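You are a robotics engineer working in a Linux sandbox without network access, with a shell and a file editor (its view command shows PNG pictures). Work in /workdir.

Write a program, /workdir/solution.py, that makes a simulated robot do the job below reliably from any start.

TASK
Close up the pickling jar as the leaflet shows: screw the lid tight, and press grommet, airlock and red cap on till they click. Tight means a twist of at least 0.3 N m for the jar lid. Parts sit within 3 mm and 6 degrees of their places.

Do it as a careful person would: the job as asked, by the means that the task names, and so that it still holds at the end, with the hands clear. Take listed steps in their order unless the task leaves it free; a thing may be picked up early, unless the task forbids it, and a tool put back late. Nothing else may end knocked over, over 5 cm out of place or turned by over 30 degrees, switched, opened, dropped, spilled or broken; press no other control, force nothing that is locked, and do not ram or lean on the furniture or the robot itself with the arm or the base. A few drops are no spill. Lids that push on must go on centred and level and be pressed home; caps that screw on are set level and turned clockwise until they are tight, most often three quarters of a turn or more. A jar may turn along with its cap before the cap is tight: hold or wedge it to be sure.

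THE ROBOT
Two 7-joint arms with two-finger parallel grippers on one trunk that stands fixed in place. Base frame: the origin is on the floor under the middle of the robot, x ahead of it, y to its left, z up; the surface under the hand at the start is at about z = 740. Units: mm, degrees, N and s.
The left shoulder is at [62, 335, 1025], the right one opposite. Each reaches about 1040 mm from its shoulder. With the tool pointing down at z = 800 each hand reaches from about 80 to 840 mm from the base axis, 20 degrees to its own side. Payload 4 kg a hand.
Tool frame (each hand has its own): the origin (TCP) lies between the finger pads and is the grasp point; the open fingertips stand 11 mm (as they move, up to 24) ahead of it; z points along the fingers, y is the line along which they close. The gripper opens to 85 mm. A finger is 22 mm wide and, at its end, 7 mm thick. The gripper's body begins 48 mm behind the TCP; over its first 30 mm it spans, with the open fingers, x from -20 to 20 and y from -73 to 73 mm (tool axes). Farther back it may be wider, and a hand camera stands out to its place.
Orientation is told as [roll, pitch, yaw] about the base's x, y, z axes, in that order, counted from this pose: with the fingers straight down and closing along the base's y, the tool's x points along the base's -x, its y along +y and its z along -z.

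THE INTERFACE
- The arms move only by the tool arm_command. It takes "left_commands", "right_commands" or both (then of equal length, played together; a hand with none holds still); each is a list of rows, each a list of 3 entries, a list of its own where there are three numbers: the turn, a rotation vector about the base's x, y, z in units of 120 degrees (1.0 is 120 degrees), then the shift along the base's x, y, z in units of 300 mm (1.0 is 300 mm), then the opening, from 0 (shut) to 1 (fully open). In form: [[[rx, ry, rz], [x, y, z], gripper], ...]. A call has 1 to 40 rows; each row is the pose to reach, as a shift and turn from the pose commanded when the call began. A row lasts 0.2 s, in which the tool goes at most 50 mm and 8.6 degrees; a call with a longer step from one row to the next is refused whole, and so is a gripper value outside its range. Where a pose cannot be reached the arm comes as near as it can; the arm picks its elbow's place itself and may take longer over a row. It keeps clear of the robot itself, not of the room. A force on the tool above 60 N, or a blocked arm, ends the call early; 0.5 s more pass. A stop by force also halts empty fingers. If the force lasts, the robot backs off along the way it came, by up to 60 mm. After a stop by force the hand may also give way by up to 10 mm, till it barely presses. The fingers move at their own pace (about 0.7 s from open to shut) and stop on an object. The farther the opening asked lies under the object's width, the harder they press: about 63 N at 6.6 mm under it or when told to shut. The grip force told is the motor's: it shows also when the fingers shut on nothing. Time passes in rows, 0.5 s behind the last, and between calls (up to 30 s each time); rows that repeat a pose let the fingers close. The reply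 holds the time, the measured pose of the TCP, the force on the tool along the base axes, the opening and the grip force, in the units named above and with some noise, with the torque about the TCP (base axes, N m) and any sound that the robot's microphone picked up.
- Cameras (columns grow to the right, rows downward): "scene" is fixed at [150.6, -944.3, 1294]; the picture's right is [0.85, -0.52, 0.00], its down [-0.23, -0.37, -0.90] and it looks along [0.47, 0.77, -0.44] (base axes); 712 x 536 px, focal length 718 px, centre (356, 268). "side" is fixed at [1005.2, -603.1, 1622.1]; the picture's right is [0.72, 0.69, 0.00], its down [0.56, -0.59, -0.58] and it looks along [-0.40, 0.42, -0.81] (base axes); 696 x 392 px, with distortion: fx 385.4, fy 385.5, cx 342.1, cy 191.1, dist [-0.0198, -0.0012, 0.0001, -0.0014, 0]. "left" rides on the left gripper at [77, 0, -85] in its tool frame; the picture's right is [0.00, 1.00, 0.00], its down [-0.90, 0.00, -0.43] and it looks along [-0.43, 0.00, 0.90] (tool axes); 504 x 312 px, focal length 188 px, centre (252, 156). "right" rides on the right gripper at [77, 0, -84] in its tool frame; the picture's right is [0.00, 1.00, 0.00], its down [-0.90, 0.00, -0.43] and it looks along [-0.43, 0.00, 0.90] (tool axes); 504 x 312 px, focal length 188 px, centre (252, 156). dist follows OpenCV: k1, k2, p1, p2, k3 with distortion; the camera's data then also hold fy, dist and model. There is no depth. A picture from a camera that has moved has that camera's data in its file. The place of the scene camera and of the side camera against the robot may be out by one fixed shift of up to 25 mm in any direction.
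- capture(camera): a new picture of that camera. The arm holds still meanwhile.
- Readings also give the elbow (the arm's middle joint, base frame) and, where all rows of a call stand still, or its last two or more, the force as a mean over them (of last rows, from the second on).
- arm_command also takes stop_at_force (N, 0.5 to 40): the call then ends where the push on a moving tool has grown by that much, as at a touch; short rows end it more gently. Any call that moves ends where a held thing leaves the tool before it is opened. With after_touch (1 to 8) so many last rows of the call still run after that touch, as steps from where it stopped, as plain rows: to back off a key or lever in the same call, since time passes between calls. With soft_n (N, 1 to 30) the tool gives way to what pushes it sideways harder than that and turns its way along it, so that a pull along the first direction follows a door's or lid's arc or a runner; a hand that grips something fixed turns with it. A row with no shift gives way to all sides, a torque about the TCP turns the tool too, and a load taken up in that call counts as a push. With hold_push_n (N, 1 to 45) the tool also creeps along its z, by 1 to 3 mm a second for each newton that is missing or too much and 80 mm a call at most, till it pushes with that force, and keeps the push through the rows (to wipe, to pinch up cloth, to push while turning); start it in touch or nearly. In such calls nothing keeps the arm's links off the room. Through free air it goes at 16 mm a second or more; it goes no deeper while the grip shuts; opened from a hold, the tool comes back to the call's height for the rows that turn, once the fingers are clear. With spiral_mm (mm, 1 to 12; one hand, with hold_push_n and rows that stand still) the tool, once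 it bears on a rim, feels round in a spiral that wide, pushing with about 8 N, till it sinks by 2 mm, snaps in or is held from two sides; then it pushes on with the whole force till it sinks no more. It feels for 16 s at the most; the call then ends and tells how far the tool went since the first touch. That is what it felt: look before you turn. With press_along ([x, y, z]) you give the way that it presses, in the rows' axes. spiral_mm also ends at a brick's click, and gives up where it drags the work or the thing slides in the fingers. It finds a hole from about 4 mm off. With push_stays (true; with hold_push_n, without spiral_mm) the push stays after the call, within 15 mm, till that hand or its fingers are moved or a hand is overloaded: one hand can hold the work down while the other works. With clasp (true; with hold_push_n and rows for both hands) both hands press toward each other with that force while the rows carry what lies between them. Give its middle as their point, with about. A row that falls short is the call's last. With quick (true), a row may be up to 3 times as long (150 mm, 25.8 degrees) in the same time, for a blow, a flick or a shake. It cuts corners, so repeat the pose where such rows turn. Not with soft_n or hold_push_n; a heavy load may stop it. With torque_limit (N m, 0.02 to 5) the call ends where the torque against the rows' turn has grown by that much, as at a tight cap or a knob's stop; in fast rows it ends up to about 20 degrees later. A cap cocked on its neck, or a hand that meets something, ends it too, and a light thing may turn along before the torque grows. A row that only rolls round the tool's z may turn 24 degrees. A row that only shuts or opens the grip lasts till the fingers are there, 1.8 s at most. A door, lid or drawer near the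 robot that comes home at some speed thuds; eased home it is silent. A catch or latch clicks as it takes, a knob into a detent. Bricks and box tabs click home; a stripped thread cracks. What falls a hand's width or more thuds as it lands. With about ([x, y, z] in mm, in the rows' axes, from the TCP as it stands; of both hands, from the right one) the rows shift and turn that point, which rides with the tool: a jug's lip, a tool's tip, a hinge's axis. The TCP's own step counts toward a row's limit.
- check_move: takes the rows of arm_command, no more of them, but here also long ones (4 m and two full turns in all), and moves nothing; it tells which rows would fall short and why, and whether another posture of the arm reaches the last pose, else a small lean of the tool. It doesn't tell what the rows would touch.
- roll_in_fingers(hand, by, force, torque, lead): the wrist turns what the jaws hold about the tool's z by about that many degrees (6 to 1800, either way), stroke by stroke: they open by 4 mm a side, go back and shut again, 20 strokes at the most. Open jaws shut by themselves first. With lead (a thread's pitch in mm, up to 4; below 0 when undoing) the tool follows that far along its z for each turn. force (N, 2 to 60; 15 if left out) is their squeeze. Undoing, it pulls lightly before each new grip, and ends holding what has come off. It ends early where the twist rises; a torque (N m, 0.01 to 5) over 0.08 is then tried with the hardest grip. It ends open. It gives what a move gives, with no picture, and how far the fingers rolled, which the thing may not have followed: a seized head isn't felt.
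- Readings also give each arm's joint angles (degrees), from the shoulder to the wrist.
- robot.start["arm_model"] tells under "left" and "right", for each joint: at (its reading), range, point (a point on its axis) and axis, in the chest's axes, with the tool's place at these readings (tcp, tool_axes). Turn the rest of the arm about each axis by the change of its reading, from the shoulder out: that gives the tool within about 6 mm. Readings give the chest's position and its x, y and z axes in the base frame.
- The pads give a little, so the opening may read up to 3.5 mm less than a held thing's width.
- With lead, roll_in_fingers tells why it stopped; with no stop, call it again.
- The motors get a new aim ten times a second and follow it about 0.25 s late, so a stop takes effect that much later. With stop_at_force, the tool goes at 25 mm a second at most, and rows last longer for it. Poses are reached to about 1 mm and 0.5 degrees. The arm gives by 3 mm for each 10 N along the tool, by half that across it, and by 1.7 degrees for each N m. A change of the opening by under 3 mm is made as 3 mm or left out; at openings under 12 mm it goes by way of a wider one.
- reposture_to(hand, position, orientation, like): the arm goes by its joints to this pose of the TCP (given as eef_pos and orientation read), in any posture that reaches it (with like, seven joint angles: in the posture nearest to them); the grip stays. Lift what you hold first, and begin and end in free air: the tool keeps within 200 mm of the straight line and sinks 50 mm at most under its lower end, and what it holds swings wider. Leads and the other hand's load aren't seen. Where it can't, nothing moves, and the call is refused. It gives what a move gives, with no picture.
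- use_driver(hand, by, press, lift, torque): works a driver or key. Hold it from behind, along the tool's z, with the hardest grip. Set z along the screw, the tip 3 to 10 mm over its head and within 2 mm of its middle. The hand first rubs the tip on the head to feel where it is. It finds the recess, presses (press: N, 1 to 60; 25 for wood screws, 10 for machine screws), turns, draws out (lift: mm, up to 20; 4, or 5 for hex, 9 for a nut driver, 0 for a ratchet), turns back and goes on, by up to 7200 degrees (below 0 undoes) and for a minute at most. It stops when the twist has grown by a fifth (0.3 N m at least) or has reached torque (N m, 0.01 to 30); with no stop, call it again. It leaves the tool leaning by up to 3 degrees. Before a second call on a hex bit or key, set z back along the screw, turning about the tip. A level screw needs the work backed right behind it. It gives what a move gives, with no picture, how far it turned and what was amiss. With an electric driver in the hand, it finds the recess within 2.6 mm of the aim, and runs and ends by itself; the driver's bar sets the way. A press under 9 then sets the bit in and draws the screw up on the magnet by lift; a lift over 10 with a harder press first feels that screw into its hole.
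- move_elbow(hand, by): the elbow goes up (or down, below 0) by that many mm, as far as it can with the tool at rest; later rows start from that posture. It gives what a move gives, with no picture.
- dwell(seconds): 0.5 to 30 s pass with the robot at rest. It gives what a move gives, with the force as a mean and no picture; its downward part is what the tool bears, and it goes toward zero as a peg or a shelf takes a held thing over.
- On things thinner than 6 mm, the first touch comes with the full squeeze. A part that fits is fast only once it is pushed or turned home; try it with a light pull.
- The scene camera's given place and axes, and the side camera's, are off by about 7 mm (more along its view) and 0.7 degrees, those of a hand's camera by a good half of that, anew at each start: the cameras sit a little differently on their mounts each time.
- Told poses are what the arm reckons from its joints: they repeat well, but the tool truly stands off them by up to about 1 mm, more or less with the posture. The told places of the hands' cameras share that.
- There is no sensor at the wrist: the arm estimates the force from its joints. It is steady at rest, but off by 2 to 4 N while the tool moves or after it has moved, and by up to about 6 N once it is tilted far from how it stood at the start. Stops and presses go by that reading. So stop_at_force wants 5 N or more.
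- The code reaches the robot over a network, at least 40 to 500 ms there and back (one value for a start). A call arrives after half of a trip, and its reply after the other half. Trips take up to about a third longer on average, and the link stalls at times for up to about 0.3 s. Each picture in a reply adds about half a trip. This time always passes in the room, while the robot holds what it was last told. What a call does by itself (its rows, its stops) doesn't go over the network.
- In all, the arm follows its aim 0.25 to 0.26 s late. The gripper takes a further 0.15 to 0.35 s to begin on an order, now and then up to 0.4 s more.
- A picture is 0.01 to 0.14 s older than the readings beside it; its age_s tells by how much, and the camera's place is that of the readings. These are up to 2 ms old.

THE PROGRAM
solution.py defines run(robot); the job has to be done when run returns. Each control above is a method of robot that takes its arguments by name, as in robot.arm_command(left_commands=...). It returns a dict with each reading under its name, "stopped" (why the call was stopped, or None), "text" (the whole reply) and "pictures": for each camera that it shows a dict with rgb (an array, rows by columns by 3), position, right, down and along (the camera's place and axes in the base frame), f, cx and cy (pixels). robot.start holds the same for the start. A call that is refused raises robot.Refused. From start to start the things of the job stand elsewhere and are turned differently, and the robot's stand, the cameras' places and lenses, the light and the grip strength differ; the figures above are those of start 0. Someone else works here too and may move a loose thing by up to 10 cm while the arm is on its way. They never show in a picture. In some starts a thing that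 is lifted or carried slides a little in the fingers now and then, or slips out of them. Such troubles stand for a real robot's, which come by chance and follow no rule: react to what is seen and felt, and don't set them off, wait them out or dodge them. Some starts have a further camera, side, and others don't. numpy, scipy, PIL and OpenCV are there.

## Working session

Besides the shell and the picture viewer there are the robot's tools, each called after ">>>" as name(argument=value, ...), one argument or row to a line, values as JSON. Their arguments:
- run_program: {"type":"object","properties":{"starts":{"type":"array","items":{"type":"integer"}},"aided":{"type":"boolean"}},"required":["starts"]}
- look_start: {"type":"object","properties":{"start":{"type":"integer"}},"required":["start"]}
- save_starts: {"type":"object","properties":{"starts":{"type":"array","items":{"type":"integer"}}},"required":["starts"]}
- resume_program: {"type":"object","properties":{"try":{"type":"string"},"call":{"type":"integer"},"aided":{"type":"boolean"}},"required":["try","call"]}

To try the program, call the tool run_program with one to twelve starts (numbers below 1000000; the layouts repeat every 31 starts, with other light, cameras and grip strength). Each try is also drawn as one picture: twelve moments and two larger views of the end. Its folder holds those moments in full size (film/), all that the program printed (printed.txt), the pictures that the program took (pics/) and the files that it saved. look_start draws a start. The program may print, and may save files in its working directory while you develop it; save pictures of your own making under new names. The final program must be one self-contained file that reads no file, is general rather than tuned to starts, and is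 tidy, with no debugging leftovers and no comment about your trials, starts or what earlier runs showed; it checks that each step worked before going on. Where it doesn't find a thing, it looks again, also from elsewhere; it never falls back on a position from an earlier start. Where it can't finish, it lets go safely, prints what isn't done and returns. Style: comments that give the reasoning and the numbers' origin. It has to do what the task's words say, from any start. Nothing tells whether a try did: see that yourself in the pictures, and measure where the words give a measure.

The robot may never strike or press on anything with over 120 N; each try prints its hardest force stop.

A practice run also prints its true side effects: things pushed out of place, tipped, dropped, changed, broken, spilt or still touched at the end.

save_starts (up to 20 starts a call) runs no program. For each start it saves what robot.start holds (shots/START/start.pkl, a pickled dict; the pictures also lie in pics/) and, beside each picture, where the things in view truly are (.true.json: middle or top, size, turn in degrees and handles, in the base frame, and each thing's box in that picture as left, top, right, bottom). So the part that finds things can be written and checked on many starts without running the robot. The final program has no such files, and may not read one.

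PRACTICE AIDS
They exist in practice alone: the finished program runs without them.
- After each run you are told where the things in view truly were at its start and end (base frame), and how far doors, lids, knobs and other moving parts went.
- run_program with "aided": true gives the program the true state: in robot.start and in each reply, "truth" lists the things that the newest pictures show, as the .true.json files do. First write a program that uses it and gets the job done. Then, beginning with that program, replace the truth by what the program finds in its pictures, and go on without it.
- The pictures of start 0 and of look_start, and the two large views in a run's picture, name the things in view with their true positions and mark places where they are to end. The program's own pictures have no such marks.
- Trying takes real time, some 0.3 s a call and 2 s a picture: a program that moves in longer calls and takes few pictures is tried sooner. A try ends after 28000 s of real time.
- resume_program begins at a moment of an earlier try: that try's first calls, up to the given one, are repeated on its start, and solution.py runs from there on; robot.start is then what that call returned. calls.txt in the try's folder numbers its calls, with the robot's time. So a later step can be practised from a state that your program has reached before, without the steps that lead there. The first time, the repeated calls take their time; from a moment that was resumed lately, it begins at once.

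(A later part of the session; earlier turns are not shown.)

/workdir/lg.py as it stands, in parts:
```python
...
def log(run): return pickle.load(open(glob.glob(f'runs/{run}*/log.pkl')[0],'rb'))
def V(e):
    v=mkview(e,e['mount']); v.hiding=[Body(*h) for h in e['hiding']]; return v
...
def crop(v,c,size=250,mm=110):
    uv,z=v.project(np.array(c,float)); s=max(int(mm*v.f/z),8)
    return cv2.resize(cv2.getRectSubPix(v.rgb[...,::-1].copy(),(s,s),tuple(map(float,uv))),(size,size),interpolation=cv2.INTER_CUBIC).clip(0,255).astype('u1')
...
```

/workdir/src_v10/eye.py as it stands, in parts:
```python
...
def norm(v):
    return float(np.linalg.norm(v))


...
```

>>> run_program(
  starts=[3121,3152,3183,3214,3245,3123,3154,3185,3216,3247],
  aided=true,
)

```text
start 3121: the program ran to its end; ended at 129 s after 47 calls; force stops 0; side effects: pk grommet is still touched; picture: runs/037_start3121/film.png
truly, at the start (base frame, mm): glass weight middle [575.0, -200.0, 751.0], turned -176.0 degrees; jar gasket middle [665.0, 268.0, 753.0], turned -12.0 degrees; float cup middle [730.0, -11.0, 750.0], turned 124.0 degrees; jar lid middle [600.0, 30.0, 761.0], turned 110.0 degrees; grommet middle [726.0, -209.0, 748.0], turned -42.0 degrees; airlock middle [523.0, -307.0, 757.0], turned 158.0 degrees; airlock cap middle [636.0, -470.0, 753.0], turned -125.0 degrees; pickling jar middle [700.0, -100.0, 797.0], turned -90.0 degrees; spout middle [576.0, -625.0, 801.0], turned -90.0 degrees; airlock board middle [699.0, -377.0, 757.0], turned -93.0 degrees; lid board middle [693.0, 166.0, 744.0], turned -86.0 degrees
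truly, at the end (base frame, mm): glass weight middle [575.0, -200.0, 751.0], turned -176.0 degrees; jar gasket middle [665.0, 268.0, 753.0], turned -12.0 degrees; float cup middle [730.0, -11.0, 750.0], turned 124.0 degrees; jar lid middle [600.0, 30.0, 761.0], turned 110.0 degrees; grommet middle [698.0, -100.0, 900.0], turned 63.0 degrees; airlock middle [523.0, -307.0, 757.0], turned 158.0 degrees; airlock cap middle [636.0, -470.0, 753.0], turned -125.0 degrees; pickling jar middle [700.0, -100.0, 797.0], turned -90.0 degrees; airlock board middle [699.0, -377.0, 757.0], turned -93.0 degrees; valve leaflet middle [921.0, -320.0, 873.0], turned 90.0 degrees; lid board middle [693.0, 166.0, 744.0], turned -86.0 degrees; pickling jar leaflet middle [941.0, 125.0, 873.0], turned -92.0 degrees; carbon cartridge middle [685.0, -595.0, 785.0], turned -90.0 degrees; spout middle [576.0, -625.0, 801.0], turned -90.0 degrees
by stem 50
over the jar 20 [-2.9 -0.  24.8] 14 20.0 2.0

start 3152: the program ran to its end; ended at 136 s after 49 calls; force stops 0; side effects: pk grommet is still touched; picture: runs/037_start3152/film.png
truly, at the start (base frame, mm): glass weight middle [575.0, -200.0, 751.0], turned -176.0 degrees; jar gasket middle [665.0, 268.0, 753.0], turned -12.0 degrees; float cup middle [730.0, -11.0, 750.0], turned 124.0 degrees; jar lid middle [600.0, 30.0, 761.0], turned 110.0 degrees; grommet middle [726.0, -209.0, 748.0], turned -42.0 degrees; airlock middle [523.0, -307.0, 757.0], turned 158.0 degrees; airlock cap middle [636.0, -470.0, 753.0], turned -125.0 degrees; spout middle [576.0, -625.0, 801.0], turned -90.0 degrees; carbon cartridge middle [685.0, -595.0, 785.0], turned -90.0 degrees; inlet elbow middle [589.0, -685.0, 766.0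], turned -90.0 degrees
truly, at the end (base frame, mm): glass weight middle [575.0, -200.0, 751.0], turned -176.0 degrees; jar gasket middle [665.0, 268.0, 753.0], turned -12.0 degrees; float cup middle [730.0, -11.0, 750.0], turned 124.0 degrees; jar lid middle [600.0, 30.0, 761.0], turned 110.0 degrees; grommet middle [697.0, -100.0, 900.0], turned 90.0 degrees; airlock middle [523.0, -307.0, 757.0], turned 158.0 degrees; airlock cap middle [636.0, -470.0, 753.0], turned -125.0 degrees; pickling jar middle [700.0, -100.0, 797.0], turned -90.0 degrees; airlock board middle [699.0, -377.0, 757.0], turned -93.0 degrees; valve leaflet middle [921.0, -320.0, 873.0], turned 90.0 degrees; lid board middle [693.0, 166.0, 744.0], turned -86.0 degrees; pickling jar leaflet middle [941.0, 125.0, 873.0], turned -92.0 degrees; carbon cartridge middle [685.0, -595.0, 785.0], turned -90.0 degrees; spout middle [576.0, -625.0, 801.0], turned -90.0 degrees
by stem 50
over the jar 20 [-3.7  0.  25.8] 15 20.0 3.8

start 3183: the program ran to its end; ended at 133 s after 50 calls; force stops 0; side effects: pk grommet is still touched; picture: runs/037_start3183/film.png
truly, at the start (base frame, mm): glass weight middle [575.0, -200.0, 751.0], turned -176.0 degrees; jar gasket middle [665.0, 268.0, 753.0], turned -12.0 degrees; float cup middle [730.0, -11.0, 750.0], turned 124.0 degrees; jar lid middle [600.0, 30.0, 761.0], turned 110.0 degrees; grommet middle [726.0, -209.0, 748.0], turned -42.0 degrees; airlock middle [523.0, -307.0, 757.0], turned 158.0 degrees; airlock cap middle [636.0, -470.0, 753.0], turned -125.0 degrees; spout middle [576.0, -625.0, 801.0], turned -90.0 degrees
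truly, at the end (base frame, mm): glass weight middle [575.0, -200.0, 751.0], turned -176.0 degrees; jar gasket middle [665.0, 268.0, 753.0], turned -12.0 degrees; float cup middle [730.0, -11.0, 750.0], turned 124.0 degrees; jar lid middle [600.0, 30.0, 761.0], turned 110.0 degrees; grommet middle [698.0, -101.0, 899.0], turned 75.0 degrees; airlock middle [523.0, -307.0, 757.0], turned 158.0 degrees; airlock cap middle [636.0, -470.0, 753.0], turned -125.0 degrees; pickling jar middle [700.0, -100.0, 797.0], turned -90.0 degrees; airlock board middle [699.0, -377.0, 757.0], turned -93.0 degrees; valve leaflet middle [921.0, -320.0, 873.0], turned 90.0 degrees; lid board middle [693.0, 166.0, 744.0], turned -86.0 degrees; pickling jar leaflet middle [941.0, 125.0, 873.0], turned -92.0 degrees; carbon cartridge middle [685.0, -595.0, 785.0], turned -90.0 degrees; spout middle [576.0, -625.0, 801.0], turned -90.0 degrees
by stem 50
over the jar 20 [-3.1 -0.  26.2] 3 20.0 2.1

start 3214: the program ran to its end; ended at 172 s after 72 calls; force stops 0; side effects: pk grommet is still touched; picture: runs/037_start3214/film.png
truly, at the start (base frame, mm): glass weight middle [575.0, -200.0, 751.0], turned -176.0 degrees; jar gasket middle [665.0, 268.0, 753.0], turned -12.0 degrees; float cup middle [730.0, -10.0, 750.0], turned 124.0 degrees; jar lid middle [600.0, 30.0, 761.0], turned 110.0 degrees; grommet middle [726.0, -209.0, 748.0], turned -42.0 degrees; airlock middle [524.0, -307.0, 757.0], turned 158.0 degrees; airlock cap middle [636.0, -470.0, 753.0], turned -125.0 degrees; airlock board middle [699.0, -377.0, 757.0], turned -93.0 degrees; spout middle [576.0, -625.0, 801.0], turned -90.0 degrees; carbon cartridge middle [685.0, -595.0,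 785.0], turned -90.0 degrees; pickling jar middle [700.0, -100.0, 797.0], turned -90.0 degrees; inlet elbow middle [589.0, -685.0, 766.0], turned -90.0 degrees; mineral cartridge middle [695.0, -665.0, 785.0], turned -90.0 degrees; fittings board middle [595.0, -710.0, 751.0], turned -90.0 degrees; lid board middle [693.0, 166.0, 744.0], turned -85.0 degrees
truly, at the end (base frame, mm): glass weight middle [575.0, -200.0, 751.0], turned -176.0 degrees; jar gasket middle [665.0, 268.0, 753.0], turned -12.0 degrees; float cup middle [730.0, -10.0, 750.0], turned 124.0 degrees; jar lid middle [600.0, 30.0, 761.0], turned 110.0 degrees; grommet middle [700.0, -99.0, 899.0], turned -124.0 degrees; airlock middle [524.0, -307.0, 757.0], turned 158.0 degrees; airlock cap middle [636.0, -470.0, 753.0], turned -125.0 degrees; pickling jar middle [700.0, -100.0, 797.0], turned -90.0 degrees; lid board middle [693.0, 166.0, 744.0], turned -85.0 degrees; pickling jar leaflet middle [941.0, 125.0, 873.0], turned -92.0 degrees; airlock board middle [699.0, -377.0, 757.0], turned -93.0 degrees; valve leaflet middle [921.0, -320.0, 873.0], turned 90.0 degrees
by stem 50
the fingers closed to 20 mm without it
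the fingers closed to 19 mm without it
over the jar 10 [-2.5 -0.  25.7] 16 19.5 2.3

start 3245: the program ran to its end; ended at 200 s after 76 calls; force stops 0; side effects: pk grommet is still touched; picture: runs/037_start3245/film.png
truly, at the start (base frame, mm): glass weight middle [575.0, -200.0, 751.0], turned -176.0 degrees; jar gasket middle [665.0, 268.0, 753.0], turned -12.0 degrees; float cup middle [730.0, -10.0, 750.0], turned 124.0 degrees; jar lid middle [600.0, 30.0, 761.0], turned 110.0 degrees; grommet middle [726.0, -209.0, 748.0], turned -42.0 degrees; airlock middle [524.0, -307.0, 757.0], turned 158.0 degrees; airlock cap middle [636.0, -470.0, 753.0], turned -125.0 degrees; spout middle [576.0, -625.0, 801.0], turned -90.0 degrees; airlock board middle [699.0, -377.0, 757.0], turned -93.0 degrees; carbon cartridge middle [685.0, -595.0, 785.0], turned -90.0 degrees; inlet elbow middle [589.0, -685.0, 766.0], turned -90.0 degrees; pickling jar middle [700.0, -100.0, 797.0], turned -90.0 degrees; mineral cartridge middle [695.0, -665.0, 785.0], turned -90.0 degrees
truly, at the end (base frame, mm): glass weight middle [575.0, -200.0, 751.0], turned -176.0 degrees; jar gasket middle [665.0, 268.0, 753.0], turned -12.0 degrees; float cup middle [730.0, -10.0, 750.0], turned 124.0 degrees; jar lid middle [600.0, 30.0, 761.0], turned 110.0 degrees; grommet middle [699.0, -100.0, 898.0], turned 46.0 degrees; airlock middle [524.0, -307.0, 757.0], turned 158.0 degrees; airlock cap middle [636.0, -470.0, 753.0], turned -125.0 degrees; pickling jar middle [700.0, -100.0, 797.0], turned -90.0 degrees; lid board middle [693.0, 166.0, 744.0], turned -85.0 degrees; pickling jar leaflet middle [941.0, 125.0, 873.0], turned -92.0 degrees; airlock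 board middle [699.0, -377.0, 757.0], turned -93.0 degrees; valve leaflet middle [921.0, -320.0, 873.0], turned 90.0 degrees
by stem 50
the grommet slipped out of the fingers
over the jar 60 [-11.7   0.   22.7] 4 18.2 4.3

start 3123: the program ran to its end; ended at 126 s after 47 calls; force stops 0; side effects: pk grommet is still touched; picture: runs/037_start3123/film.png
truly, at the start (base frame, mm): glass weight middle [625.0, 193.0, 751.0], turned 14.0 degrees; jar gasket middle [795.0, -100.0, 745.0], turned -123.0 degrees; float cup middle [601.0, -184.0, 756.0], turned -147.0 degrees; jar lid middle [592.0, -33.0, 764.0], turned -76.0 degrees; grommet middle [639.0, -548.0, 748.0], turned 138.0 degrees; airlock middle [547.0, -301.0, 757.0], turned -168.0 degrees; airlock cap middle [746.0, -576.0, 746.0], turned 39.0 degrees; lid board middle [681.0, 46.0, 744.0], turned -77.0 degrees; pickling jar middle [700.0, -200.0, 797.0], turned -90.0 degrees
truly, at the end (base frame, mm): glass weight middle [625.0, 193.0, 751.0], turned 14.0 degrees; jar gasket middle [795.0, -100.0, 745.0], turned -123.0 degrees; float cup middle [601.0, -184.0, 756.0], turned -147.0 degrees; jar lid middle [592.0, -33.0, 764.0], turned -76.0 degrees; grommet middle [699.0, -200.0, 898.0], turned -62.0 degrees; airlock middle [547.0, -301.0, 757.0], turned -168.0 degrees; airlock cap middle [746.0, -576.0, 746.0], turned 39.0 degrees; pickling jar middle [700.0, -200.0, 797.0], turned -90.0 degrees; lid board middle [681.0, 46.0, 744.0], turned -77.0 degrees; airlock board middle [684.0, -414.0, 757.0], turned -94.0 degrees; pickling jar leaflet middle [953.0, 23.0, 873.0], turned -89.0 degrees; valve leaflet middle [921.0, -420.0, 873.0], turned 90.0 degrees
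by stem 50
over the jar 60 [-12.8   0.   23.5] 3 19.6 3.1

start 3154: the program ran to its end; ended at 143 s after 60 calls; force stops 0; side effects: pk grommet is still touched; picture: runs/037_start3154/film.png
truly, at the start (base frame, mm): glass weight middle [625.0, 193.0, 751.0], turned 14.0 degrees; jar gasket middle [795.0, -100.0, 745.0], turned -123.0 degrees; float cup middle [601.0, -184.0, 756.0], turned -147.0 degrees; jar lid middle [592.0, -33.0, 764.0], turned -76.0 degrees; grommet middle [639.0, -548.0, 748.0], turned 138.0 degrees; airlock middle [547.0, -301.0, 757.0], turned -168.0 degrees; airlock cap middle [746.0, -576.0, 746.0], turned 39.0 degrees; airlock board middle [684.0, -414.0, 757.0], turned -94.0 degrees; spout middle [576.0, -725.0, 801.0], turned -90.0 degrees; lid board middle [681.0, 46.0, 744.0], turned -77.0 degrees; pickling jar middle [700.0, -200.0, 797.0], turned -90.0 degrees; carbon cartridge middle [685.0, -695.0, 785.0], turned -90.0 degrees
truly, at the end (base frame, mm): glass weight middle [625.0, 193.0, 751.0], turned 14.0 degrees; jar gasket middle [795.0, -100.0, 745.0], turned -123.0 degrees; float cup middle [601.0, -184.0, 756.0], turned -147.0 degrees; jar lid middle [592.0, -33.0, 764.0], turned -76.0 degrees; grommet middle [698.0, -201.0, 897.0], turned -63.0 degrees; airlock middle [547.0, -301.0, 757.0], turned -168.0 degrees; airlock cap middle [746.0, -576.0, 746.0], turned 39.0 degrees; pickling jar middle [700.0, -200.0, 797.0], turned -90.0 degrees; lid board middle [681.0, 46.0, 744.0], turned -77.0 degrees; airlock board middle [684.0, -414.0, 757.0], turned -94.0 degrees; pickling jar leaflet middle [953.0, 23.0, 873.0], turned -89.0 degrees; valve leaflet middle [921.0, -420.0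, 873.0], turned 90.0 degrees
by stem 50
the fingers closed to 19 mm without it
over the jar 80 [-11.9   0.   18.1] 0 18.4 4.3

start 3185: the program ran to its end; ended at 137 s after 47 calls; force stops 0; side effects: pk grommet is still touched; picture: runs/037_start3185/film.png
truly, at the start (base frame, mm): glass weight middle [626.0, 193.0, 751.0], turned 14.0 degrees; jar gasket middle [795.0, -100.0, 745.0], turned -123.0 degrees; float cup middle [601.0, -184.0, 756.0], turned -147.0 degrees; jar lid middle [592.0, -33.0, 764.0], turned -76.0 degrees; grommet middle [639.0, -548.0, 748.0], turned 138.0 degrees; airlock middle [547.0, -301.0, 757.0], turned -168.0 degrees; airlock cap middle [746.0, -576.0, 746.0], turned 39.0 degrees; lid board middle [681.0, 45.0, 744.0], turned -77.0 degrees; pickling jar middle [700.0, -200.0, 797.0], turned -90.0 degrees
truly, at the end (base frame, mm): glass weight middle [626.0, 193.0, 751.0], turned 14.0 degrees; jar gasket middle [795.0, -100.0, 745.0], turned -123.0 degrees; float cup middle [601.0, -184.0, 756.0], turned -147.0 degrees; jar lid middle [592.0, -33.0, 764.0], turned -76.0 degrees; grommet middle [700.0, -200.0, 898.0], turned -62.0 degrees; airlock middle [547.0, -301.0, 757.0], turned -168.0 degrees; airlock cap middle [746.0, -576.0, 746.0], turned 39.0 degrees; pickling jar middle [700.0, -200.0, 797.0], turned -90.0 degrees; lid board middle [681.0, 45.0, 744.0], turned -77.0 degrees; airlock board middle [684.0, -414.0, 757.0], turned -94.0 degrees; pickling jar leaflet middle [953.0, 22.0, 873.0], turned -89.0 degrees; valve leaflet middle [921.0, -420.0, 873.0], turned 90.0 degrees
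by stem 50
over the jar 60 [-12.4  -0.   24.1] 3 19.7 3.1

start 3216: the program ran to its end; ended at 125 s after 46 calls; force stops 0; side effects: pk grommet is still touched; picture: runs/037_start3216/film.png
truly, at the start (base frame, mm): glass weight middle [625.0, 193.0, 751.0], turned 14.0 degrees; jar gasket middle [795.0, -100.0, 745.0], turned -123.0 degrees; float cup middle [601.0, -184.0, 756.0], turned -147.0 degrees; jar lid middle [592.0, -33.0, 764.0], turned -76.0 degrees; grommet middle [639.0, -548.0, 748.0], turned 138.0 degrees; airlock middle [547.0, -301.0, 757.0], turned -168.0 degrees; airlock cap middle [746.0, -576.0, 746.0], turned 39.0 degrees; spout middle [576.0, -725.0, 801.0], turned -90.0 degrees; airlock board middle [684.0, -414.0, 757.0], turned -94.0 degrees; carbon cartridge middle [685.0, -695.0, 785.0], turned -90.0 degrees; inlet elbow middle [589.0, -785.0, 766.0], turned -90.0 degrees; mineral cartridge middle [695.0, -765.0, 785.0], turned -90.0 degrees; pickling jar middle [700.0, -200.0, 797.0], turned -90.0 degrees; fittings board middle [595.0, -810.0, 751.0], turned -90.0 degrees
truly, at the end (base frame, mm): glass weight middle [625.0, 193.0, 751.0], turned 14.0 degrees; jar gasket middle [795.0, -100.0, 745.0], turned -123.0 degrees; float cup middle [601.0, -184.0, 756.0], turned -147.0 degrees; jar lid middle [592.0, -33.0, 764.0], turned -76.0 degrees; grommet middle [700.0, -201.0, 898.0], turned -62.0 degrees; airlock middle [547.0, -301.0, 757.0], turned -168.0 degrees; airlock cap middle [746.0, -576.0, 746.0], turned 39.0 degrees; pickling jar middle [700.0, -200.0, 797.0], turned -90.0 degrees; lid board middle [681.0, 46.0, 744.0], turned -77.0 degrees; airlock board middle [684.0, -414.0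, 757.0], turned -94.0 degrees; pickling jar leaflet middle [953.0, 23.0, 873.0], turned -89.0 degrees; valve leaflet middle [921.0, -420.0, 873.0], turned 90.0 degrees
by stem 50
over the jar 80 [-11.3   0.   18.9] 2 19.9 1.7

start 3247: the program ran to its end; ended at 169 s after 70 calls; force stops 0; side effects: none; picture: runs/037_start3247/film.png
truly, at the start (base frame, mm): glass weight middle [625.0, 193.0, 751.0], turned 14.0 degrees; jar gasket middle [795.0, -100.0, 745.0], turned -123.0 degrees; float cup middle [601.0, -184.0, 756.0], turned -147.0 degrees; jar lid middle [592.0, -33.0, 764.0], turned -76.0 degrees; grommet middle [639.0, -548.0, 748.0], turned 138.0 degrees; airlock middle [547.0, -301.0, 757.0], turned -168.0 degrees; airlock cap middle [746.0, -576.0, 746.0], turned 39.0 degrees; lid board middle [681.0, 46.0, 744.0], turned -77.0 degrees; airlock board middle [684.0, -414.0, 757.0], turned -94.0 degrees; pickling jar middle [700.0, -200.0, 797.0], turned -90.0 degrees; spout middle [576.0, -725.0, 801.0], turned -90.0 degrees; carbon cartridge middle [685.0, -695.0, 785.0], turned -90.0 degrees
truly, at the end (base frame, mm): glass weight middle [625.0, 193.0, 751.0], turned 14.0 degrees; jar gasket middle [795.0, -100.0, 745.0], turned -123.0 degrees; float cup middle [601.0, -184.0, 756.0], turned -147.0 degrees; jar lid middle [592.0, -33.0, 764.0], turned -76.0 degrees; grommet middle [637.0, -552.0, 751.0], turned 128.0 degrees; airlock middle [547.0, -301.0, 757.0], turned -168.0 degrees; airlock cap middle [746.0, -576.0, 746.0], turned 39.0 degrees; carbon cartridge middle [685.0, -695.0, 785.0], turned -90.0 degrees; spout middle [576.0, -725.0, 801.0], turned -90.0 degrees; airlock board middle [684.0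, -414.0, 757.0], turned -94.0 degrees; mineral cartridge middle [695.0, -765.0, 785.0], turned -90.0 degrees; inlet elbow middle [589.0, -785.0, 766.0], turned -90.0 degrees; fittings board middle [595.0, -810.0, 751.0], turned -90.0 degrees; drain stopper middle [595.0, -840.0, 762.0], turned -90.0 degrees; sediment cartridge middle [685.0, -835.0, 785.0], turned -90.0 degrees; tap knob middle [595.0, -890.0, 758.0], turned -90.0 degrees
by stem 50
the fingers closed to 19 mm without it
the fingers closed to 17 mm without it
the fingers closed to 19 mm without it
```

```bash
cd /workdir; for s in 3121 3247; do echo "=== $s"; grep -v found runs/037_start$s/dbg.txt | awk '/located/{p=1} p' | cut -c1-175; done; cat lg.py
```

```text
=== 3121
68s #22 located right 2 grommet [725.4,-208.8,747.5] tilt 173.2 sup 0.65 ERR [-0.6,0.2,-0.5] ttilt 180 
73s #23   . r 16 [389.7,-435.5,980.4] [-0.4,15.0,179.9] F [-0.9,-1.6,0.1] Tz -0.12 w 85.1 0.0 q [-66,2,-44,120,-6,44,27] 
73s #24 grasp left cost 10.4 slant 50 lean 48 twist 37 open 30 w 16
80s #25   . l 25 [676.6,-215.1,805.9] [-9.8,47.5,172.8] F [-0.9,-1.8,-3.2] Tz 0.41 w 29.5 0.0 q [63,74,25,42,27,46,-74] 
82s #27   . l 3 [683.5,-210.9,799.3] [0.2,50.1,-179.5] F [-0.7,-2.1,-2.4] Tz 0.39 w 29.5 0.1 q [65,72,29,52,28,35,-83] 
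84s #28   . l 8 [713.2,-209.0,772.1] [0.0,50.0,179.9] F [-0.9,-1.4,-3.6] Tz 0.34 w 29.5 0.1 q [61,77,27,45,28,35,-80] 
86s #29   . l 1 [713.7,-209.0,773.2] [-0.3,49.8,179.6] F [-0.6,-2.9,-2.3] Tz 0.25 w 13.1 2.3 q [61,77,27,44,27,36,-80] 
86s #29 take True w 13.1 f 2.3 [-11.1,0.0,25.0]
86s #29 -- put_down left
93s #30   . l 31 [556.6,-78.1,805.8] [0.0,-29.9,52.6] F [-1.2,1.0,-2.5] Tz 0.01 w 13.1 1.3 q [50,65,-7,50,36,78,62] 
96s #31   . l 10 [556.4,-77.7,769.1] [-0.1,-30.0,52.1] F [-2.6,-0.3,1.1] Tz -0.05 w 13.1 2.5 q [50,68,-6,51,36,74,60] 
98s #32   . l 1 [556.0,-77.7,767.9] [-0.1,-30.0,52.1] F [-1.8,-0.8,-1.1] Tz -0.11 w 23.9 0.0 q [50,68,-6,51,36,74,60] 
99s #33   . l 5 [544.5,-92.4,818.8] [-0.1,-30.0,52.1] F [1.5,-2.7,-1.8] Tz 0.23 w 23.9 0.0 q [52,65,-7,48,35,80,62] 
105s #34   . l 21 [442.1,-124.9,837.0] [-0.1,9.9,142.1] F [1.2,-1.3,-0.7] Tz -0.06 w 84.8 0.0 q [50,44,-2,83,5,44,-17] 
110s #36   . l 12 [598.4,84.9,827.9] [-0.2,9.8,142.0] F [-1.8,-2.5,1.0] Tz -0.06 w 84.8 0.1 q [19,44,-7,84,4,42,11] 
110s #37 located left 2 grommet [566.3,-57.3,748.0] tilt 17.7 sup 0.59 ERR [1.3,1.7,-3.0] ttilt 90 
110s #38 grasp left cost 5.1 slant 20 lean 14 twist 32 open 37 w 23
114s #39   . l 10 [564.0,-40.4,822.1] [12.8,7.2,175.4] F [0.0,-0.3,0.9] Tz 0.08 w 37.3 0.1 q [31,47,-3,80,-9,41,-20] 
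116s #41   . l 2 [564.1,-45.8,814.9] [9.9,7.3,174.1] F [-0.2,0.4,-1.5] Tz 0.08 w 37.3 0.1 q [34,49,-0,78,-7,43,-22] 
118s #42   . l 9 [567.8,-53.1,773.8] [10.0,6.6,174.1] F [-0.5,-1.2,-0.5] Tz 0.04 w 37.3 0.0 q [34,53,-1,76,-8,40,-22] 
120s #43   . l 1 [567.8,-53.1,774.1] [10.0,6.6,174.1] F [-0.5,-1.5,0.2] Tz 0.16 w 20.0 2.9 q [34,53,-1,76,-8,40,-22] 
120s #43 take True w 20.0 f 2.9 [-4.0,-0.0,26.2]
123s #44   . l 11 [695.1,-97.5,923.6] [-0.2,19.8,145.8] F [0.3,-2.3,-0.9] Tz 0.11 w 20.0 2.4 q [33,56,-2,42,2,62,-1] 
128s #45   . r 23 [646.2,-194.6,850.5] [-0.8,84.8,-120.9] F [-1.9,-0.7,0.7] Tz -0.63 w 85.1 0.0 q [-58,106,-79,100,11,16,99] 
128s #47 refit 2 grommet [699.8,-100.8,899.1] tilt 14.4 sup 0.26 ERR [1.8,-0.8,-0.9] ttilt 76 tool [-2.9,-0.0,24.8] 5.4
128s #47 cpu 11
=== 3247
75s #23 located right 2 grommet [639.3,-548.5,747.4] tilt 172.2 sup 0.58 ERR [0.3,-0.5,-0.6] ttilt 180 
75s #24 grasp right cost 8.2 slant 50 lean 44 twist 53 open 30 w 16
82s #25   . r 17 [598.0,-566.3,808.7] [6.7,43.9,-145.4] F [1.0,-1.1,-0.6] Tz 0.16 w 30.4 0.1 q [-75,64,-53,100,12,15,71] 
84s #27   . r 2 [604.2,-563.8,801.4] [7.1,45.2,-144.9] F [-1.6,-2.1,2.0] Tz 0.1 w 30.4 0.1 q [-75,66,-54,100,13,14,72] 
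86s #28   . r 9 [629.3,-551.2,772.2] [7.0,45.2,-144.9] F [-2.4,-2.6,-0.5] Tz 0.28 w 30.4 0.0 q [-70,69,-51,97,13,11,71] 
88s #29   . r 1 [629.2,-551.4,773.3] [7.1,45.3,-144.9] F [-1.1,-2.5,0.4] Tz 0.3 w 13.2 2.8 q [-70,69,-51,97,13,11,71] 
88s #29 take True w 13.2 f 2.8 [-11.3,0.0,25.5]
88s #29 -- put_down right
93s #30   . r 19 [647.1,-526.9,804.6] [0.1,-30.0,-110.6] F [0.6,0.2,-1.0] Tz 0.08 w 13.2 3.9 q [-6,61,-3,58,33,73,60] 
96s #31   . r 10 [647.0,-527.8,769.4] [0.1,-30.0,-110.1] F [0.0,1.0,1.8] Tz 0.0 w 13.2 3.4 q [-6,64,-3,59,34,70,59] {'stopped': 'stopped in row 10 (right hand): the force on t
97s #32   . r 1 [647.5,-527.3,769.0] [0.2,-30.1,-110.2] F [-1.6,2.6,6.6] Tz -0.03 w 13.2 3.7 q [-6,64,-3,59,34,70,59] 
99s #33   . r 1 [647.8,-526.7,768.2] [0.1,-30.0,-110.1] F [0.4,0.8,1.2] Tz 0.01 w 24.0 0.1 q [-6,64,-3,59,34,70,59] 
101s #34   . r 5 [654.0,-509.6,817.5] [0.1,-30.0,-110.1] F [0.4,0.0,-1.0] Tz -0.13 w 24.0 0.0 q [-5,61,-4,56,33,75,60] 
107s #35   . r 21 [627.4,-405.6,835.8] [-0.3,10.0,159.7] F [0.8,-0.6,-1.9] Tz 0.07 w 85.1 0.0 q [-5,41,3,88,0,41,-13] 
111s #37   . r 12 [532.5,-649.7,885.9] [-0.3,9.9,159.7] F [1.4,0.7,-0.4] Tz -0.01 w 85.1 0.1 q [-37,37,-2,85,-3,48,17] 
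111s #38 located right 2 grommet [636.4,-545.5,746.8] tilt 8.6 sup 0.49 ERR [-0.6,-2.5,-4.2] ttilt 90 
111s #39 grasp right cost 3.7 slant 10 lean 7 twist -1 open 37 w 23
116s #40   . r 9 [630.8,-551.0,821.7] [-5.8,3.8,157.5] F [0.0,-1.7,-0.9] Tz 0.01 w 37.2 0.1 q [-25,50,-2,71,-6,55,5] 
118s #42   . r 2 [632.3,-550.5,812.5] [-5.8,3.8,158.0] F [-0.3,-1.2,0.2] Tz 0.12 w 37.2 0.0 q [-25,51,-2,71,-5,54,5] 
120s #43   . r 8 [636.7,-548.1,773.4] [-5.8,3.8,158.0] F [0.6,-0.2,-0.8] Tz 0.09 w 37.2 0.0 q [-25,55,-2,72,-6,50,5] 
122s #44   . r 1 [636.5,-548.1,773.1] [-5.8,3.8,158.0] F [0.5,0.1,-0.4] Tz 0.14 w 19.1 0.0 q [-25,55,-2,72,-6,50,5] 
123s #45   . r 1 [636.5,-548.0,773.2] [-5.8,3.8,158.0] F [0.5,0.1,-0.6] Tz 0.14 w 34.3 0.1 q [-25,55,-2,72,-6,50,5] 
125s #46   . r 5 [631.0,-552.5,828.1] [-5.8,3.8,158.0] F [0.8,-1.8,-3.4] Tz 0.01 w 34.1 0.1 q [-25,50,-2,71,-6,56,5] 
125s #46 TROUBLE in close_on the fingers closed to 19 mm without it 
129s #47   . r 9 [623.8,-401.9,829.9] [0.0,9.8,160.1] F [-0.1,-0.3,-0.4] Tz -0.03 w 85.1 0.0 q [-4,42,4,89,-1,40,-13] 
133s #49   . r 12 [534.0,-646.3,890.3] [0.2,10.3,160.1] F [0.7,-0.4,-1.7] Tz 0.0 w 85.1 0.0 q [-36,37,-0,86,-3,48,17] 
133s #50 located right 2 grommet [636.4,-547.4,747.2] tilt 6.8 sup 0.49 ERR [-0.6,-2.4,-3.8] ttilt 90 
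133s #51 grasp right cost 3.9 slant 10 lean 12 twist -10 open 37 w 23
138s #52   . r 9 [623.3,-549.2,821.1] [-6.9,9.2,148.3] F [0.5,-0.5,-0.6] Tz 0.13 w 37.2 0.0 q [-24,46,1,82,-9,42,-0] 
140s #54   . r 2 [628.5,-543.2,813.1] [-0.3,10.3,149.9] F [-0.9,0.2,-2.2] Tz 0.04 w 37.2 0.2 q [-16,47,6,82,-5,41,-7] 
142s #55   . r 9 [634.8,-545.5,773.4] [0.1,10.2,150.0] F [-1.0,-0.7,1.6] Tz 0.16 w 37.2 0.0 q [-16,51,6,81,-5,38,-7] 
144s #56   . r 1 [634.5,-545.6,773.4] [0.2,10.1,150.0] F [-0.9,-0.8,1.6] Tz 0.17 w 17.2 0.1 q [-16,51,6,81,-5,38,-7] 
145s #57   . r 1 [634.5,-545.6,773.4] [0.2,10.1,150.0] F [-0.9,-0.7,1.6] Tz 0.17 w 34.3 0.1 q [-16,51,6,81,-5,38,-7] 
147s #58   . r 5 [626.0,-540.7,827.4] [0.2,10.2,150.0] F [1.3,-0.6,-2.2] Tz 0.07 w 34.3 0.0 q [-16,45,7,82,-4,43,-7] 
147s #58 TROUBLE in close_on the fingers closed to 17 mm without it 
151s #59   . r 9 [624.2,-404.2,830.0] [-0.1,9.7,159.7] F [0.2,0.9,-0.3] Tz 0.05 w 85.1 0.0 q [-3,42,5,89,-2,40,-12] 
155s #61   . r 12 [533.9,-648.3,891.3] [0.0,9.8,159.7] F [0.6,0.7,-1.3] Tz -0.02 w 85.1 0.0 q [-36,37,-0,85,-3,49,17] 
155s #62 located right 2 grommet [636.5,-549.0,747.9] tilt 22.2 sup 0.58 ERR [-0.5,-2.0,-3.1] ttilt 90 
155s #63 grasp right cost 4.8 slant 10 lean 24 twist -29 open 37 w 23
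160s #64   . r 11 [608.3,-559.5,816.9] [-22.2,9.4,128.0] F [-1.3,-1.6,-1.8] Tz 0.1 w 36.7 0.0 q [-37,44,-8,94,-25,29,3] 
162s #66   . r 2 [613.0,-557.3,808.9] [-22.2,8.9,128.0] F [0.4,-1.0,-1.7] Tz 0.05 w 36.7 0.0 q [-37,45,-8,93,-25,29,2] 
164s #67   . r 8 [629.2,-554.4,771.9] [-21.4,8.9,128.5] F [0.7,0.8,-0.5] Tz 0.01 w 36.7 0.1 q [-35,50,-8,90,-25,26,2] 
166s #68   . r 1 [629.0,-554.5,772.2] [-21.4,8.9,128.4] F [0.3,0.9,0.0] Tz -0.03 w 18.7 0.3 q [-35,50,-8,90,-25,26,2] 
167s #69   . r 1 [628.9,-554.5,772.0] [-21.4,8.9,128.4] F [0.0,0.7,-0.5] Tz -0.02 w 34.8 0.0 q [-35,50,-8,90,-25,26,2] 
169s #70   . r 5 [608.2,-560.7,822.8] [-21.4,8.9,128.4] F [0.4,-0.3,-0.3] Tz -0.01 w 34.8 0.0 q [-36,44,-7,92,-24,31,1] 
169s #70 TROUBLE in close_on the fingers closed to 19 mm without it 
169s #70 cpu 15
from t1 import *
exec(open('src/arms.py').read()+open('src/job.py').read())
np.set_printoptions(suppress=True,precision=2,linewidth=200)
def log(run): return pickle.load(open(glob.glob(f'runs/{run}*/log.pkl')[0],'rb'))
def V(e):
    v=mkview(e,e['mount']); v.hiding=[Body(*h) for h in e['hiding']]; return v
def B(b): return 'None' if b is None else f"{b.name} {b.centre.round(1)} ax {b.axis.round(2)} s{b.support:.2f}"
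def crop(v,c,size=250,mm=110):
    uv,z=v.project(np.array(c,float)); s=max(int(mm*v.f/z),8)
    return cv2.resize(cv2.getRectSubPix(v.rgb[...,::-1].copy(),(s,s),tuple(map(float,uv))),(size,size),interpolation=cv2.INTER_CUBIC).clip(0,255).astype('u1')
def sel(l,s): return [e for e in l if any(c.startswith(s) for c in e['ctx'])]
```

```bash
cd /workdir; for s in 3152 3183 3214 3245 3123 3154 3185 3216; do echo "=== $s"; grep -E 'located|grasp|take|TROUBLE|refit|HEARD' runs/037_start$s/dbg.txt | cut -c1-175; done
```

```text
=== 3152
74s #23 located right 2 grommet [725.0,-209.2,747.6] tilt 171.4 sup 0.57 ERR [-1.0,-0.2,-0.4] ttilt 180 
79s #25 grasp left cost 9.2 slant 50 lean 48 twist 29 open 30 w 16
92s #30 take True w 13.6 f 3.5 [-11.5,-0.0,25.6]
116s #39 located left 2 grommet [572.3,-61.1,748.0] tilt 21.3 sup 0.55 ERR [0.3,1.9,-3.0] ttilt 90 
116s #40 grasp left cost 5.3 slant 20 lean 16 twist 40 open 37 w 23
127s #45 take True w 20.0 f 3.5 [-5.2,0.0,26.8]
136s #49 refit 2 grommet [699.1,-100.6,898.6] tilt 15.4 sup 0.39 ERR [2.1,-0.6,-0.4] ttilt 70 tool [-3.7,0.0,25.8] 4.7
=== 3183
75s #25 located right 2 grommet [725.6,-208.9,747.7] tilt 173.4 sup 0.68 ERR [-0.4,0.1,-0.3] ttilt 180 
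80s #27 grasp left cost 10.4 slant 50 lean 49 twist 37 open 30 w 16
92s #32 take True w 11.8 f 5.5 [-11.2,-0.0,25.4]
114s #40 located left 2 grommet [566.4,-57.2,747.6] tilt 16.5 sup 0.53 ERR [0.4,1.8,-3.4] ttilt 90 
114s #41 grasp left cost 5.3 slant 20 lean 18 twist 32 open 37 w 23
124s #46 take True w 20.0 f 2.1 [-4.3,0.0,27.7]
133s #50 refit 2 grommet [699.2,-100.9,898.4] tilt 2.8 sup 0.29 ERR [1.2,0.1,-0.6] ttilt 75 tool [-3.1,-0.0,26.2] 23.0
=== 3214
75s #23 located right 2 grommet [724.1,-208.5,747.8] tilt 172.0 sup 0.58 ERR [-1.9,0.5,-0.2] ttilt 180 
75s #24 grasp right cost 23.5 slant 50 lean 50 twist -14 open 30 w 16
86s #29 take True w 11.9 f 4.9 [-11.6,-0.0,25.5]
108s #38 located right 2 grommet [569.8,-358.0,748.0] tilt 16.2 sup 0.61 ERR [-1.2,3.0,-3.0] ttilt 90 
108s #39 grasp right cost 4.5 slant 10 lean 23 twist -9 open 37 w 23
122s #46 TROUBLE in close_on the fingers closed to 20 mm without it 
129s #50 located right 2 grommet [570.5,-354.4,747.6] tilt 11.1 sup 0.61 ERR [-1.5,2.6,-3.4] ttilt 90 
129s #51 grasp right cost 4.0 slant 10 lean 13 twist 17 open 37 w 23
143s #58 TROUBLE in close_on the fingers closed to 19 mm without it 
151s #62 located right 2 grommet [571.0,-351.6,748.2] tilt 22.3 sup 0.61 ERR [-1.0,2.4,-2.8] ttilt 90 
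151s #63 grasp right cost 5.4 slant 10 lean 32 twist -23 open 37 w 23
162s #68 take True w 19.5 f 2.4 [-2.9,0.0,25.8]
171s #72 refit 2 grommet [697.9,-99.7,897.3] tilt 16.5 sup 0.26 ERR [-2.1,-0.7,-1.7] ttilt 72 tool [-2.5,-0.0,25.7] 26.6
=== 3245
74s #23 located right 2 grommet [726.3,-207.3,747.6] tilt 171.7 sup 0.58 ERR [0.3,1.7,-0.4] ttilt 180 
74s #24 grasp right cost 22.2 slant 50 lean 48 twist -12 open 30 w 16
85s #29 take True w 13.7 f 3.5 [-11.7,-0.0,24.9]
107s #37 located right 2 grommet [572.2,-359.2,748.4] tilt 17.6 sup 0.56 ERR [0.2,2.8,-2.6] ttilt 90 
107s #38 grasp right cost 4.2 slant 10 lean 18 twist 18 open 37 w 23
118s #43 take True w 19.8 f 1.3 [-2.8,0.0,26.1]
127s #47 TROUBLE in refit the grommet slipped out of the fingers 
176s #66 located right 2 grommet [565.0,-362.7,749.1] tilt 64.8 sup 0.51 ERR [0.0,0.3,-0.9] ttilt 68 
176s #67 grasp right cost 6.0 slant 60 lean 5 twist 96 open 37 w 23
188s #72 take True w 18.2 f 4.6 [-10.5,0.0,23.3]
199s #76 refit 2 grommet [698.9,-99.6,897.6] tilt 4.3 sup 0.68 ERR [-0.1,0.4,-0.4] ttilt 4 tool [-11.7,0.0,22.7] 63.9
=== 3123
71s #23 located right 2 grommet [639.5,-547.4,748.1] tilt 172.6 sup 0.61 ERR [0.5,0.6,0.1] ttilt 180 
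71s #24 grasp right cost 8.2 slant 50 lean 45 twist 53 open 30 w 16
82s #29 take True w 13.2 f 2.7 [-11.3,-0.0,25.3]
102s #37 located right 2 grommet [638.1,-536.7,749.5] tilt 65.5 sup 0.55 ERR [0.1,0.3,-0.5] ttilt 68 
102s #38 grasp right cost 5.5 slant 60 lean 5 twist -82 open 37 w 23
113s #43 take True w 19.6 f 2.1 [-11.9,0.0,22.8]
125s #47 refit 2 grommet [699.5,-199.6,896.3] tilt 2.6 sup 0.70 ERR [0.5,0.4,-1.7] ttilt 3 tool [-12.8,0.0,23.5] 62.7
=== 3154
69s #23 located right 2 grommet [638.4,-548.3,747.8] tilt 171.6 sup 0.59 ERR [-0.6,-0.3,-0.2] ttilt 180 
69s #24 grasp right cost 8.0 slant 50 lean 43 twist 54 open 30 w 16
79s #29 take True w 13.2 f 2.7 [-11.0,-0.0,25.8]
99s #37 located right 2 grommet [634.8,-542.5,748.7] tilt 26.4 sup 0.52 ERR [-1.2,-1.5,-2.3] ttilt 90 
99s #38 grasp right cost 4.6 slant 10 lean 23 twist -18 open 37 w 23
111s #45 TROUBLE in close_on the fingers closed to 19 mm without it 
118s #49 located right 2 grommet [633.9,-543.2,750.1] tilt 89.3 sup 0.52 ERR [-1.1,-0.2,-0.9] ttilt 90 
118s #50 grasp right cost 7.4 slant 80 lean 10 twist -107 open 37 w 23
129s #55 take True w 18.4 f 3.3 [-11.9,0.0,18.7]
142s #60 refit 2 grommet [698.4,-200.8,897.1] tilt 0.2 sup 0.49 ERR [0.4,0.2,0.1] ttilt 0 tool [-11.9,0.0,18.1] 80.2
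=== 3185
76s #23 located right 2 grommet [638.4,-546.8,748.0] tilt 170.3 sup 0.54 ERR [-0.6,1.2,0.0] ttilt 180 
76s #24 grasp right cost 7.9 slant 50 lean 41 twist 68 open 30 w 16
89s #29 take True w 12.5 f 6.1 [-11.4,-0.0,26.5]
110s #37 located right 2 grommet [640.7,-535.6,749.9] tilt 64.9 sup 0.40 ERR [-1.3,1.4,-0.1] ttilt 68 
110s #38 grasp right cost 5.8 slant 60 lean 5 twist -92 open 37 w 23
123s #43 take True w 19.7 f 2.7 [-12.1,-0.0,23.0]
136s #47 refit 2 grommet [699.4,-199.9,897.3] tilt 2.7 sup 0.55 ERR [-0.6,0.1,-0.7] ttilt 4 tool [-12.4,-0.0,24.1] 62.6
=== 3216
68s #22 located right 2 grommet [640.1,-548.6,748.0] tilt 174.1 sup 0.66 ERR [1.1,-0.6,-0.0] ttilt 180 
68s #23 grasp right cost 8.9 slant 50 lean 50 twist 51 open 30 w 16
80s #28 take True w 13.2 f 2.9 [-10.7,-0.0,25.5]
100s #36 located right 2 grommet [636.0,-545.8,750.2] tilt 90.5 sup 0.57 ERR [1.0,-0.8,-0.8] ttilt 90 
100s #37 grasp right cost 6.5 slant 80 lean 10 twist -85 open 37 w 23
111s #42 take True w 19.9 f 2.4 [-11.5,0.0,18.8]
124s #46 refit 2 grommet [700.7,-200.8,897.1] tilt 1.9 sup 0.55 ERR [0.7,0.2,-0.9] ttilt 0 tool [-11.3,0.0,18.9] 78.2
```

```bash
cd /workdir; cat > gz1.py <<'E'
from lg import *
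import sys
rows=[]
for s in (3121,3247,3123,3216,3214):
    l=log(f'037_start{s}'); es=[e for e in l if e['ctx'] and (e['ctx'][-2:-1] and e['ctx'][-2].startswith(('locate','take')))][:6]
    row=[]
    for e in es:
        t=[t for t in e['truth'] if t['name']=='grommet'][0]; v=V(e)
        v.rgb=255*(v.rgb/255)**0.6
        im=crop(v,t['centre'],250,48); cv2.putText(im,f"{s} t{t['tilt']} d{norm(v.place-t['centre']):.0f}",(3,16),0,.55,(0,255,255),2); row.append(im)
    rows.append(np.hstack(row))
cv2.imwrite('v/a.png',np.vstack(rows)); print(t)
E
python gz1.py
```

```text
Traceback (most recent call last):
  File "/workdir/gz1.py", line 11, in <module>
    rows.append(np.hstack(row))
                ~~~~~~~~~^^^^^
ValueError: need at least one array to concatenate
```

View /workdir/v/a.png

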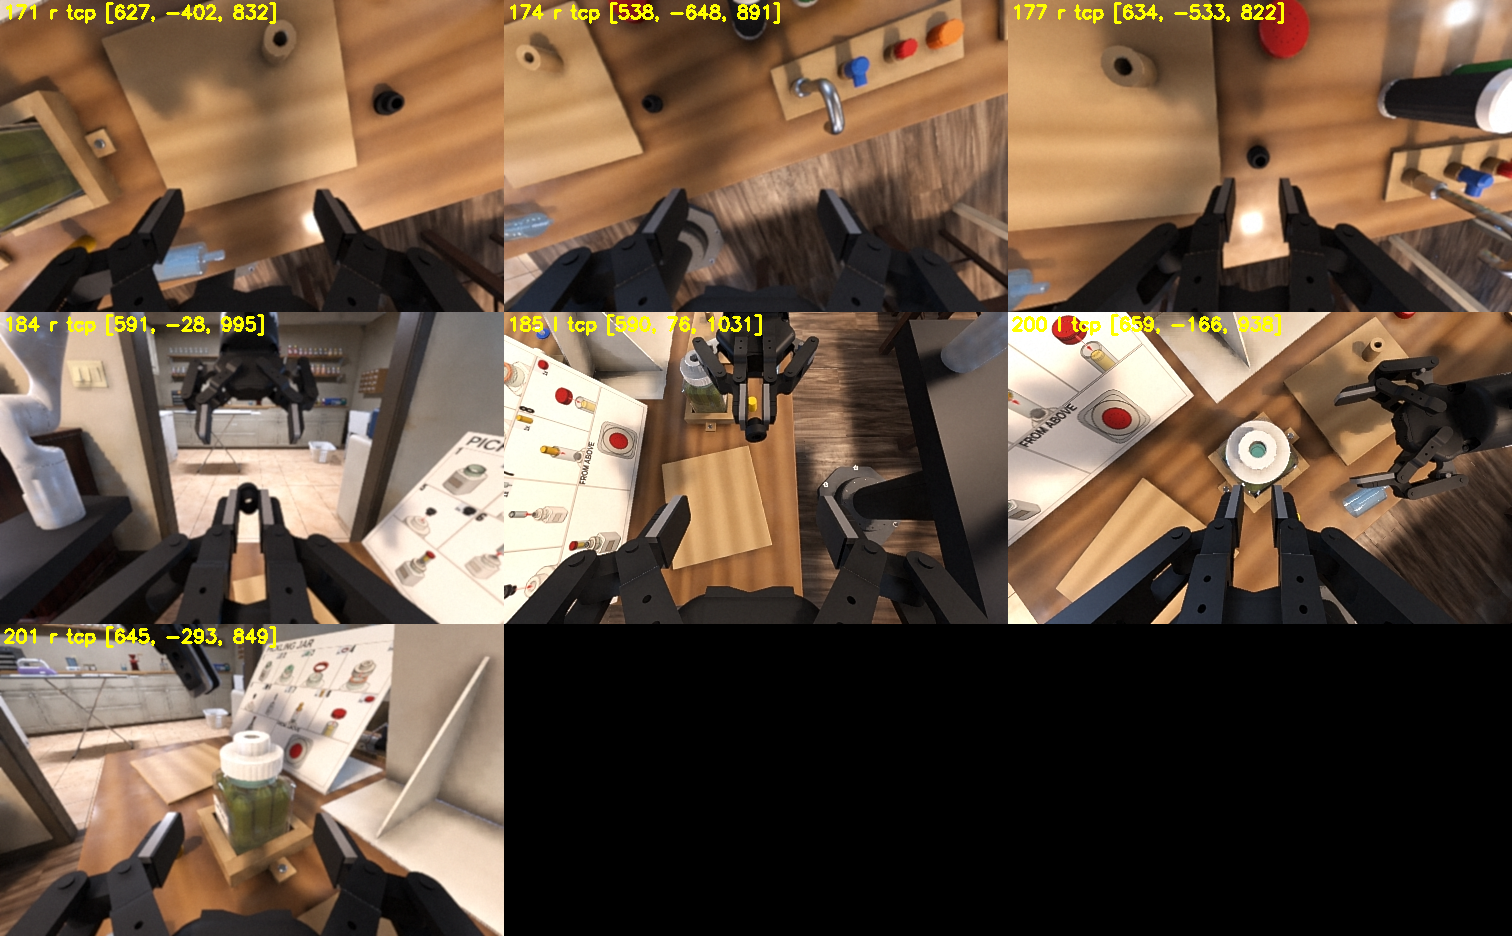

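```bash
cd /workdir; sed -i "s/es=\[e for e in l if .*\]\[:6\]/es=[e for e in l if any(c.startswith(('locate','take')) for c in e['ctx'])][:6]/" gz1.py; python gz1.py
```

```text
{'name': 'grommet', 'centre': [571.0, -361.0, 751.0], 'size': [23.0, 22.0, 17.0], 'yaw': -179.0, 'tilt': 90, 'foot_top_z': [735.0, 767.0]}
```

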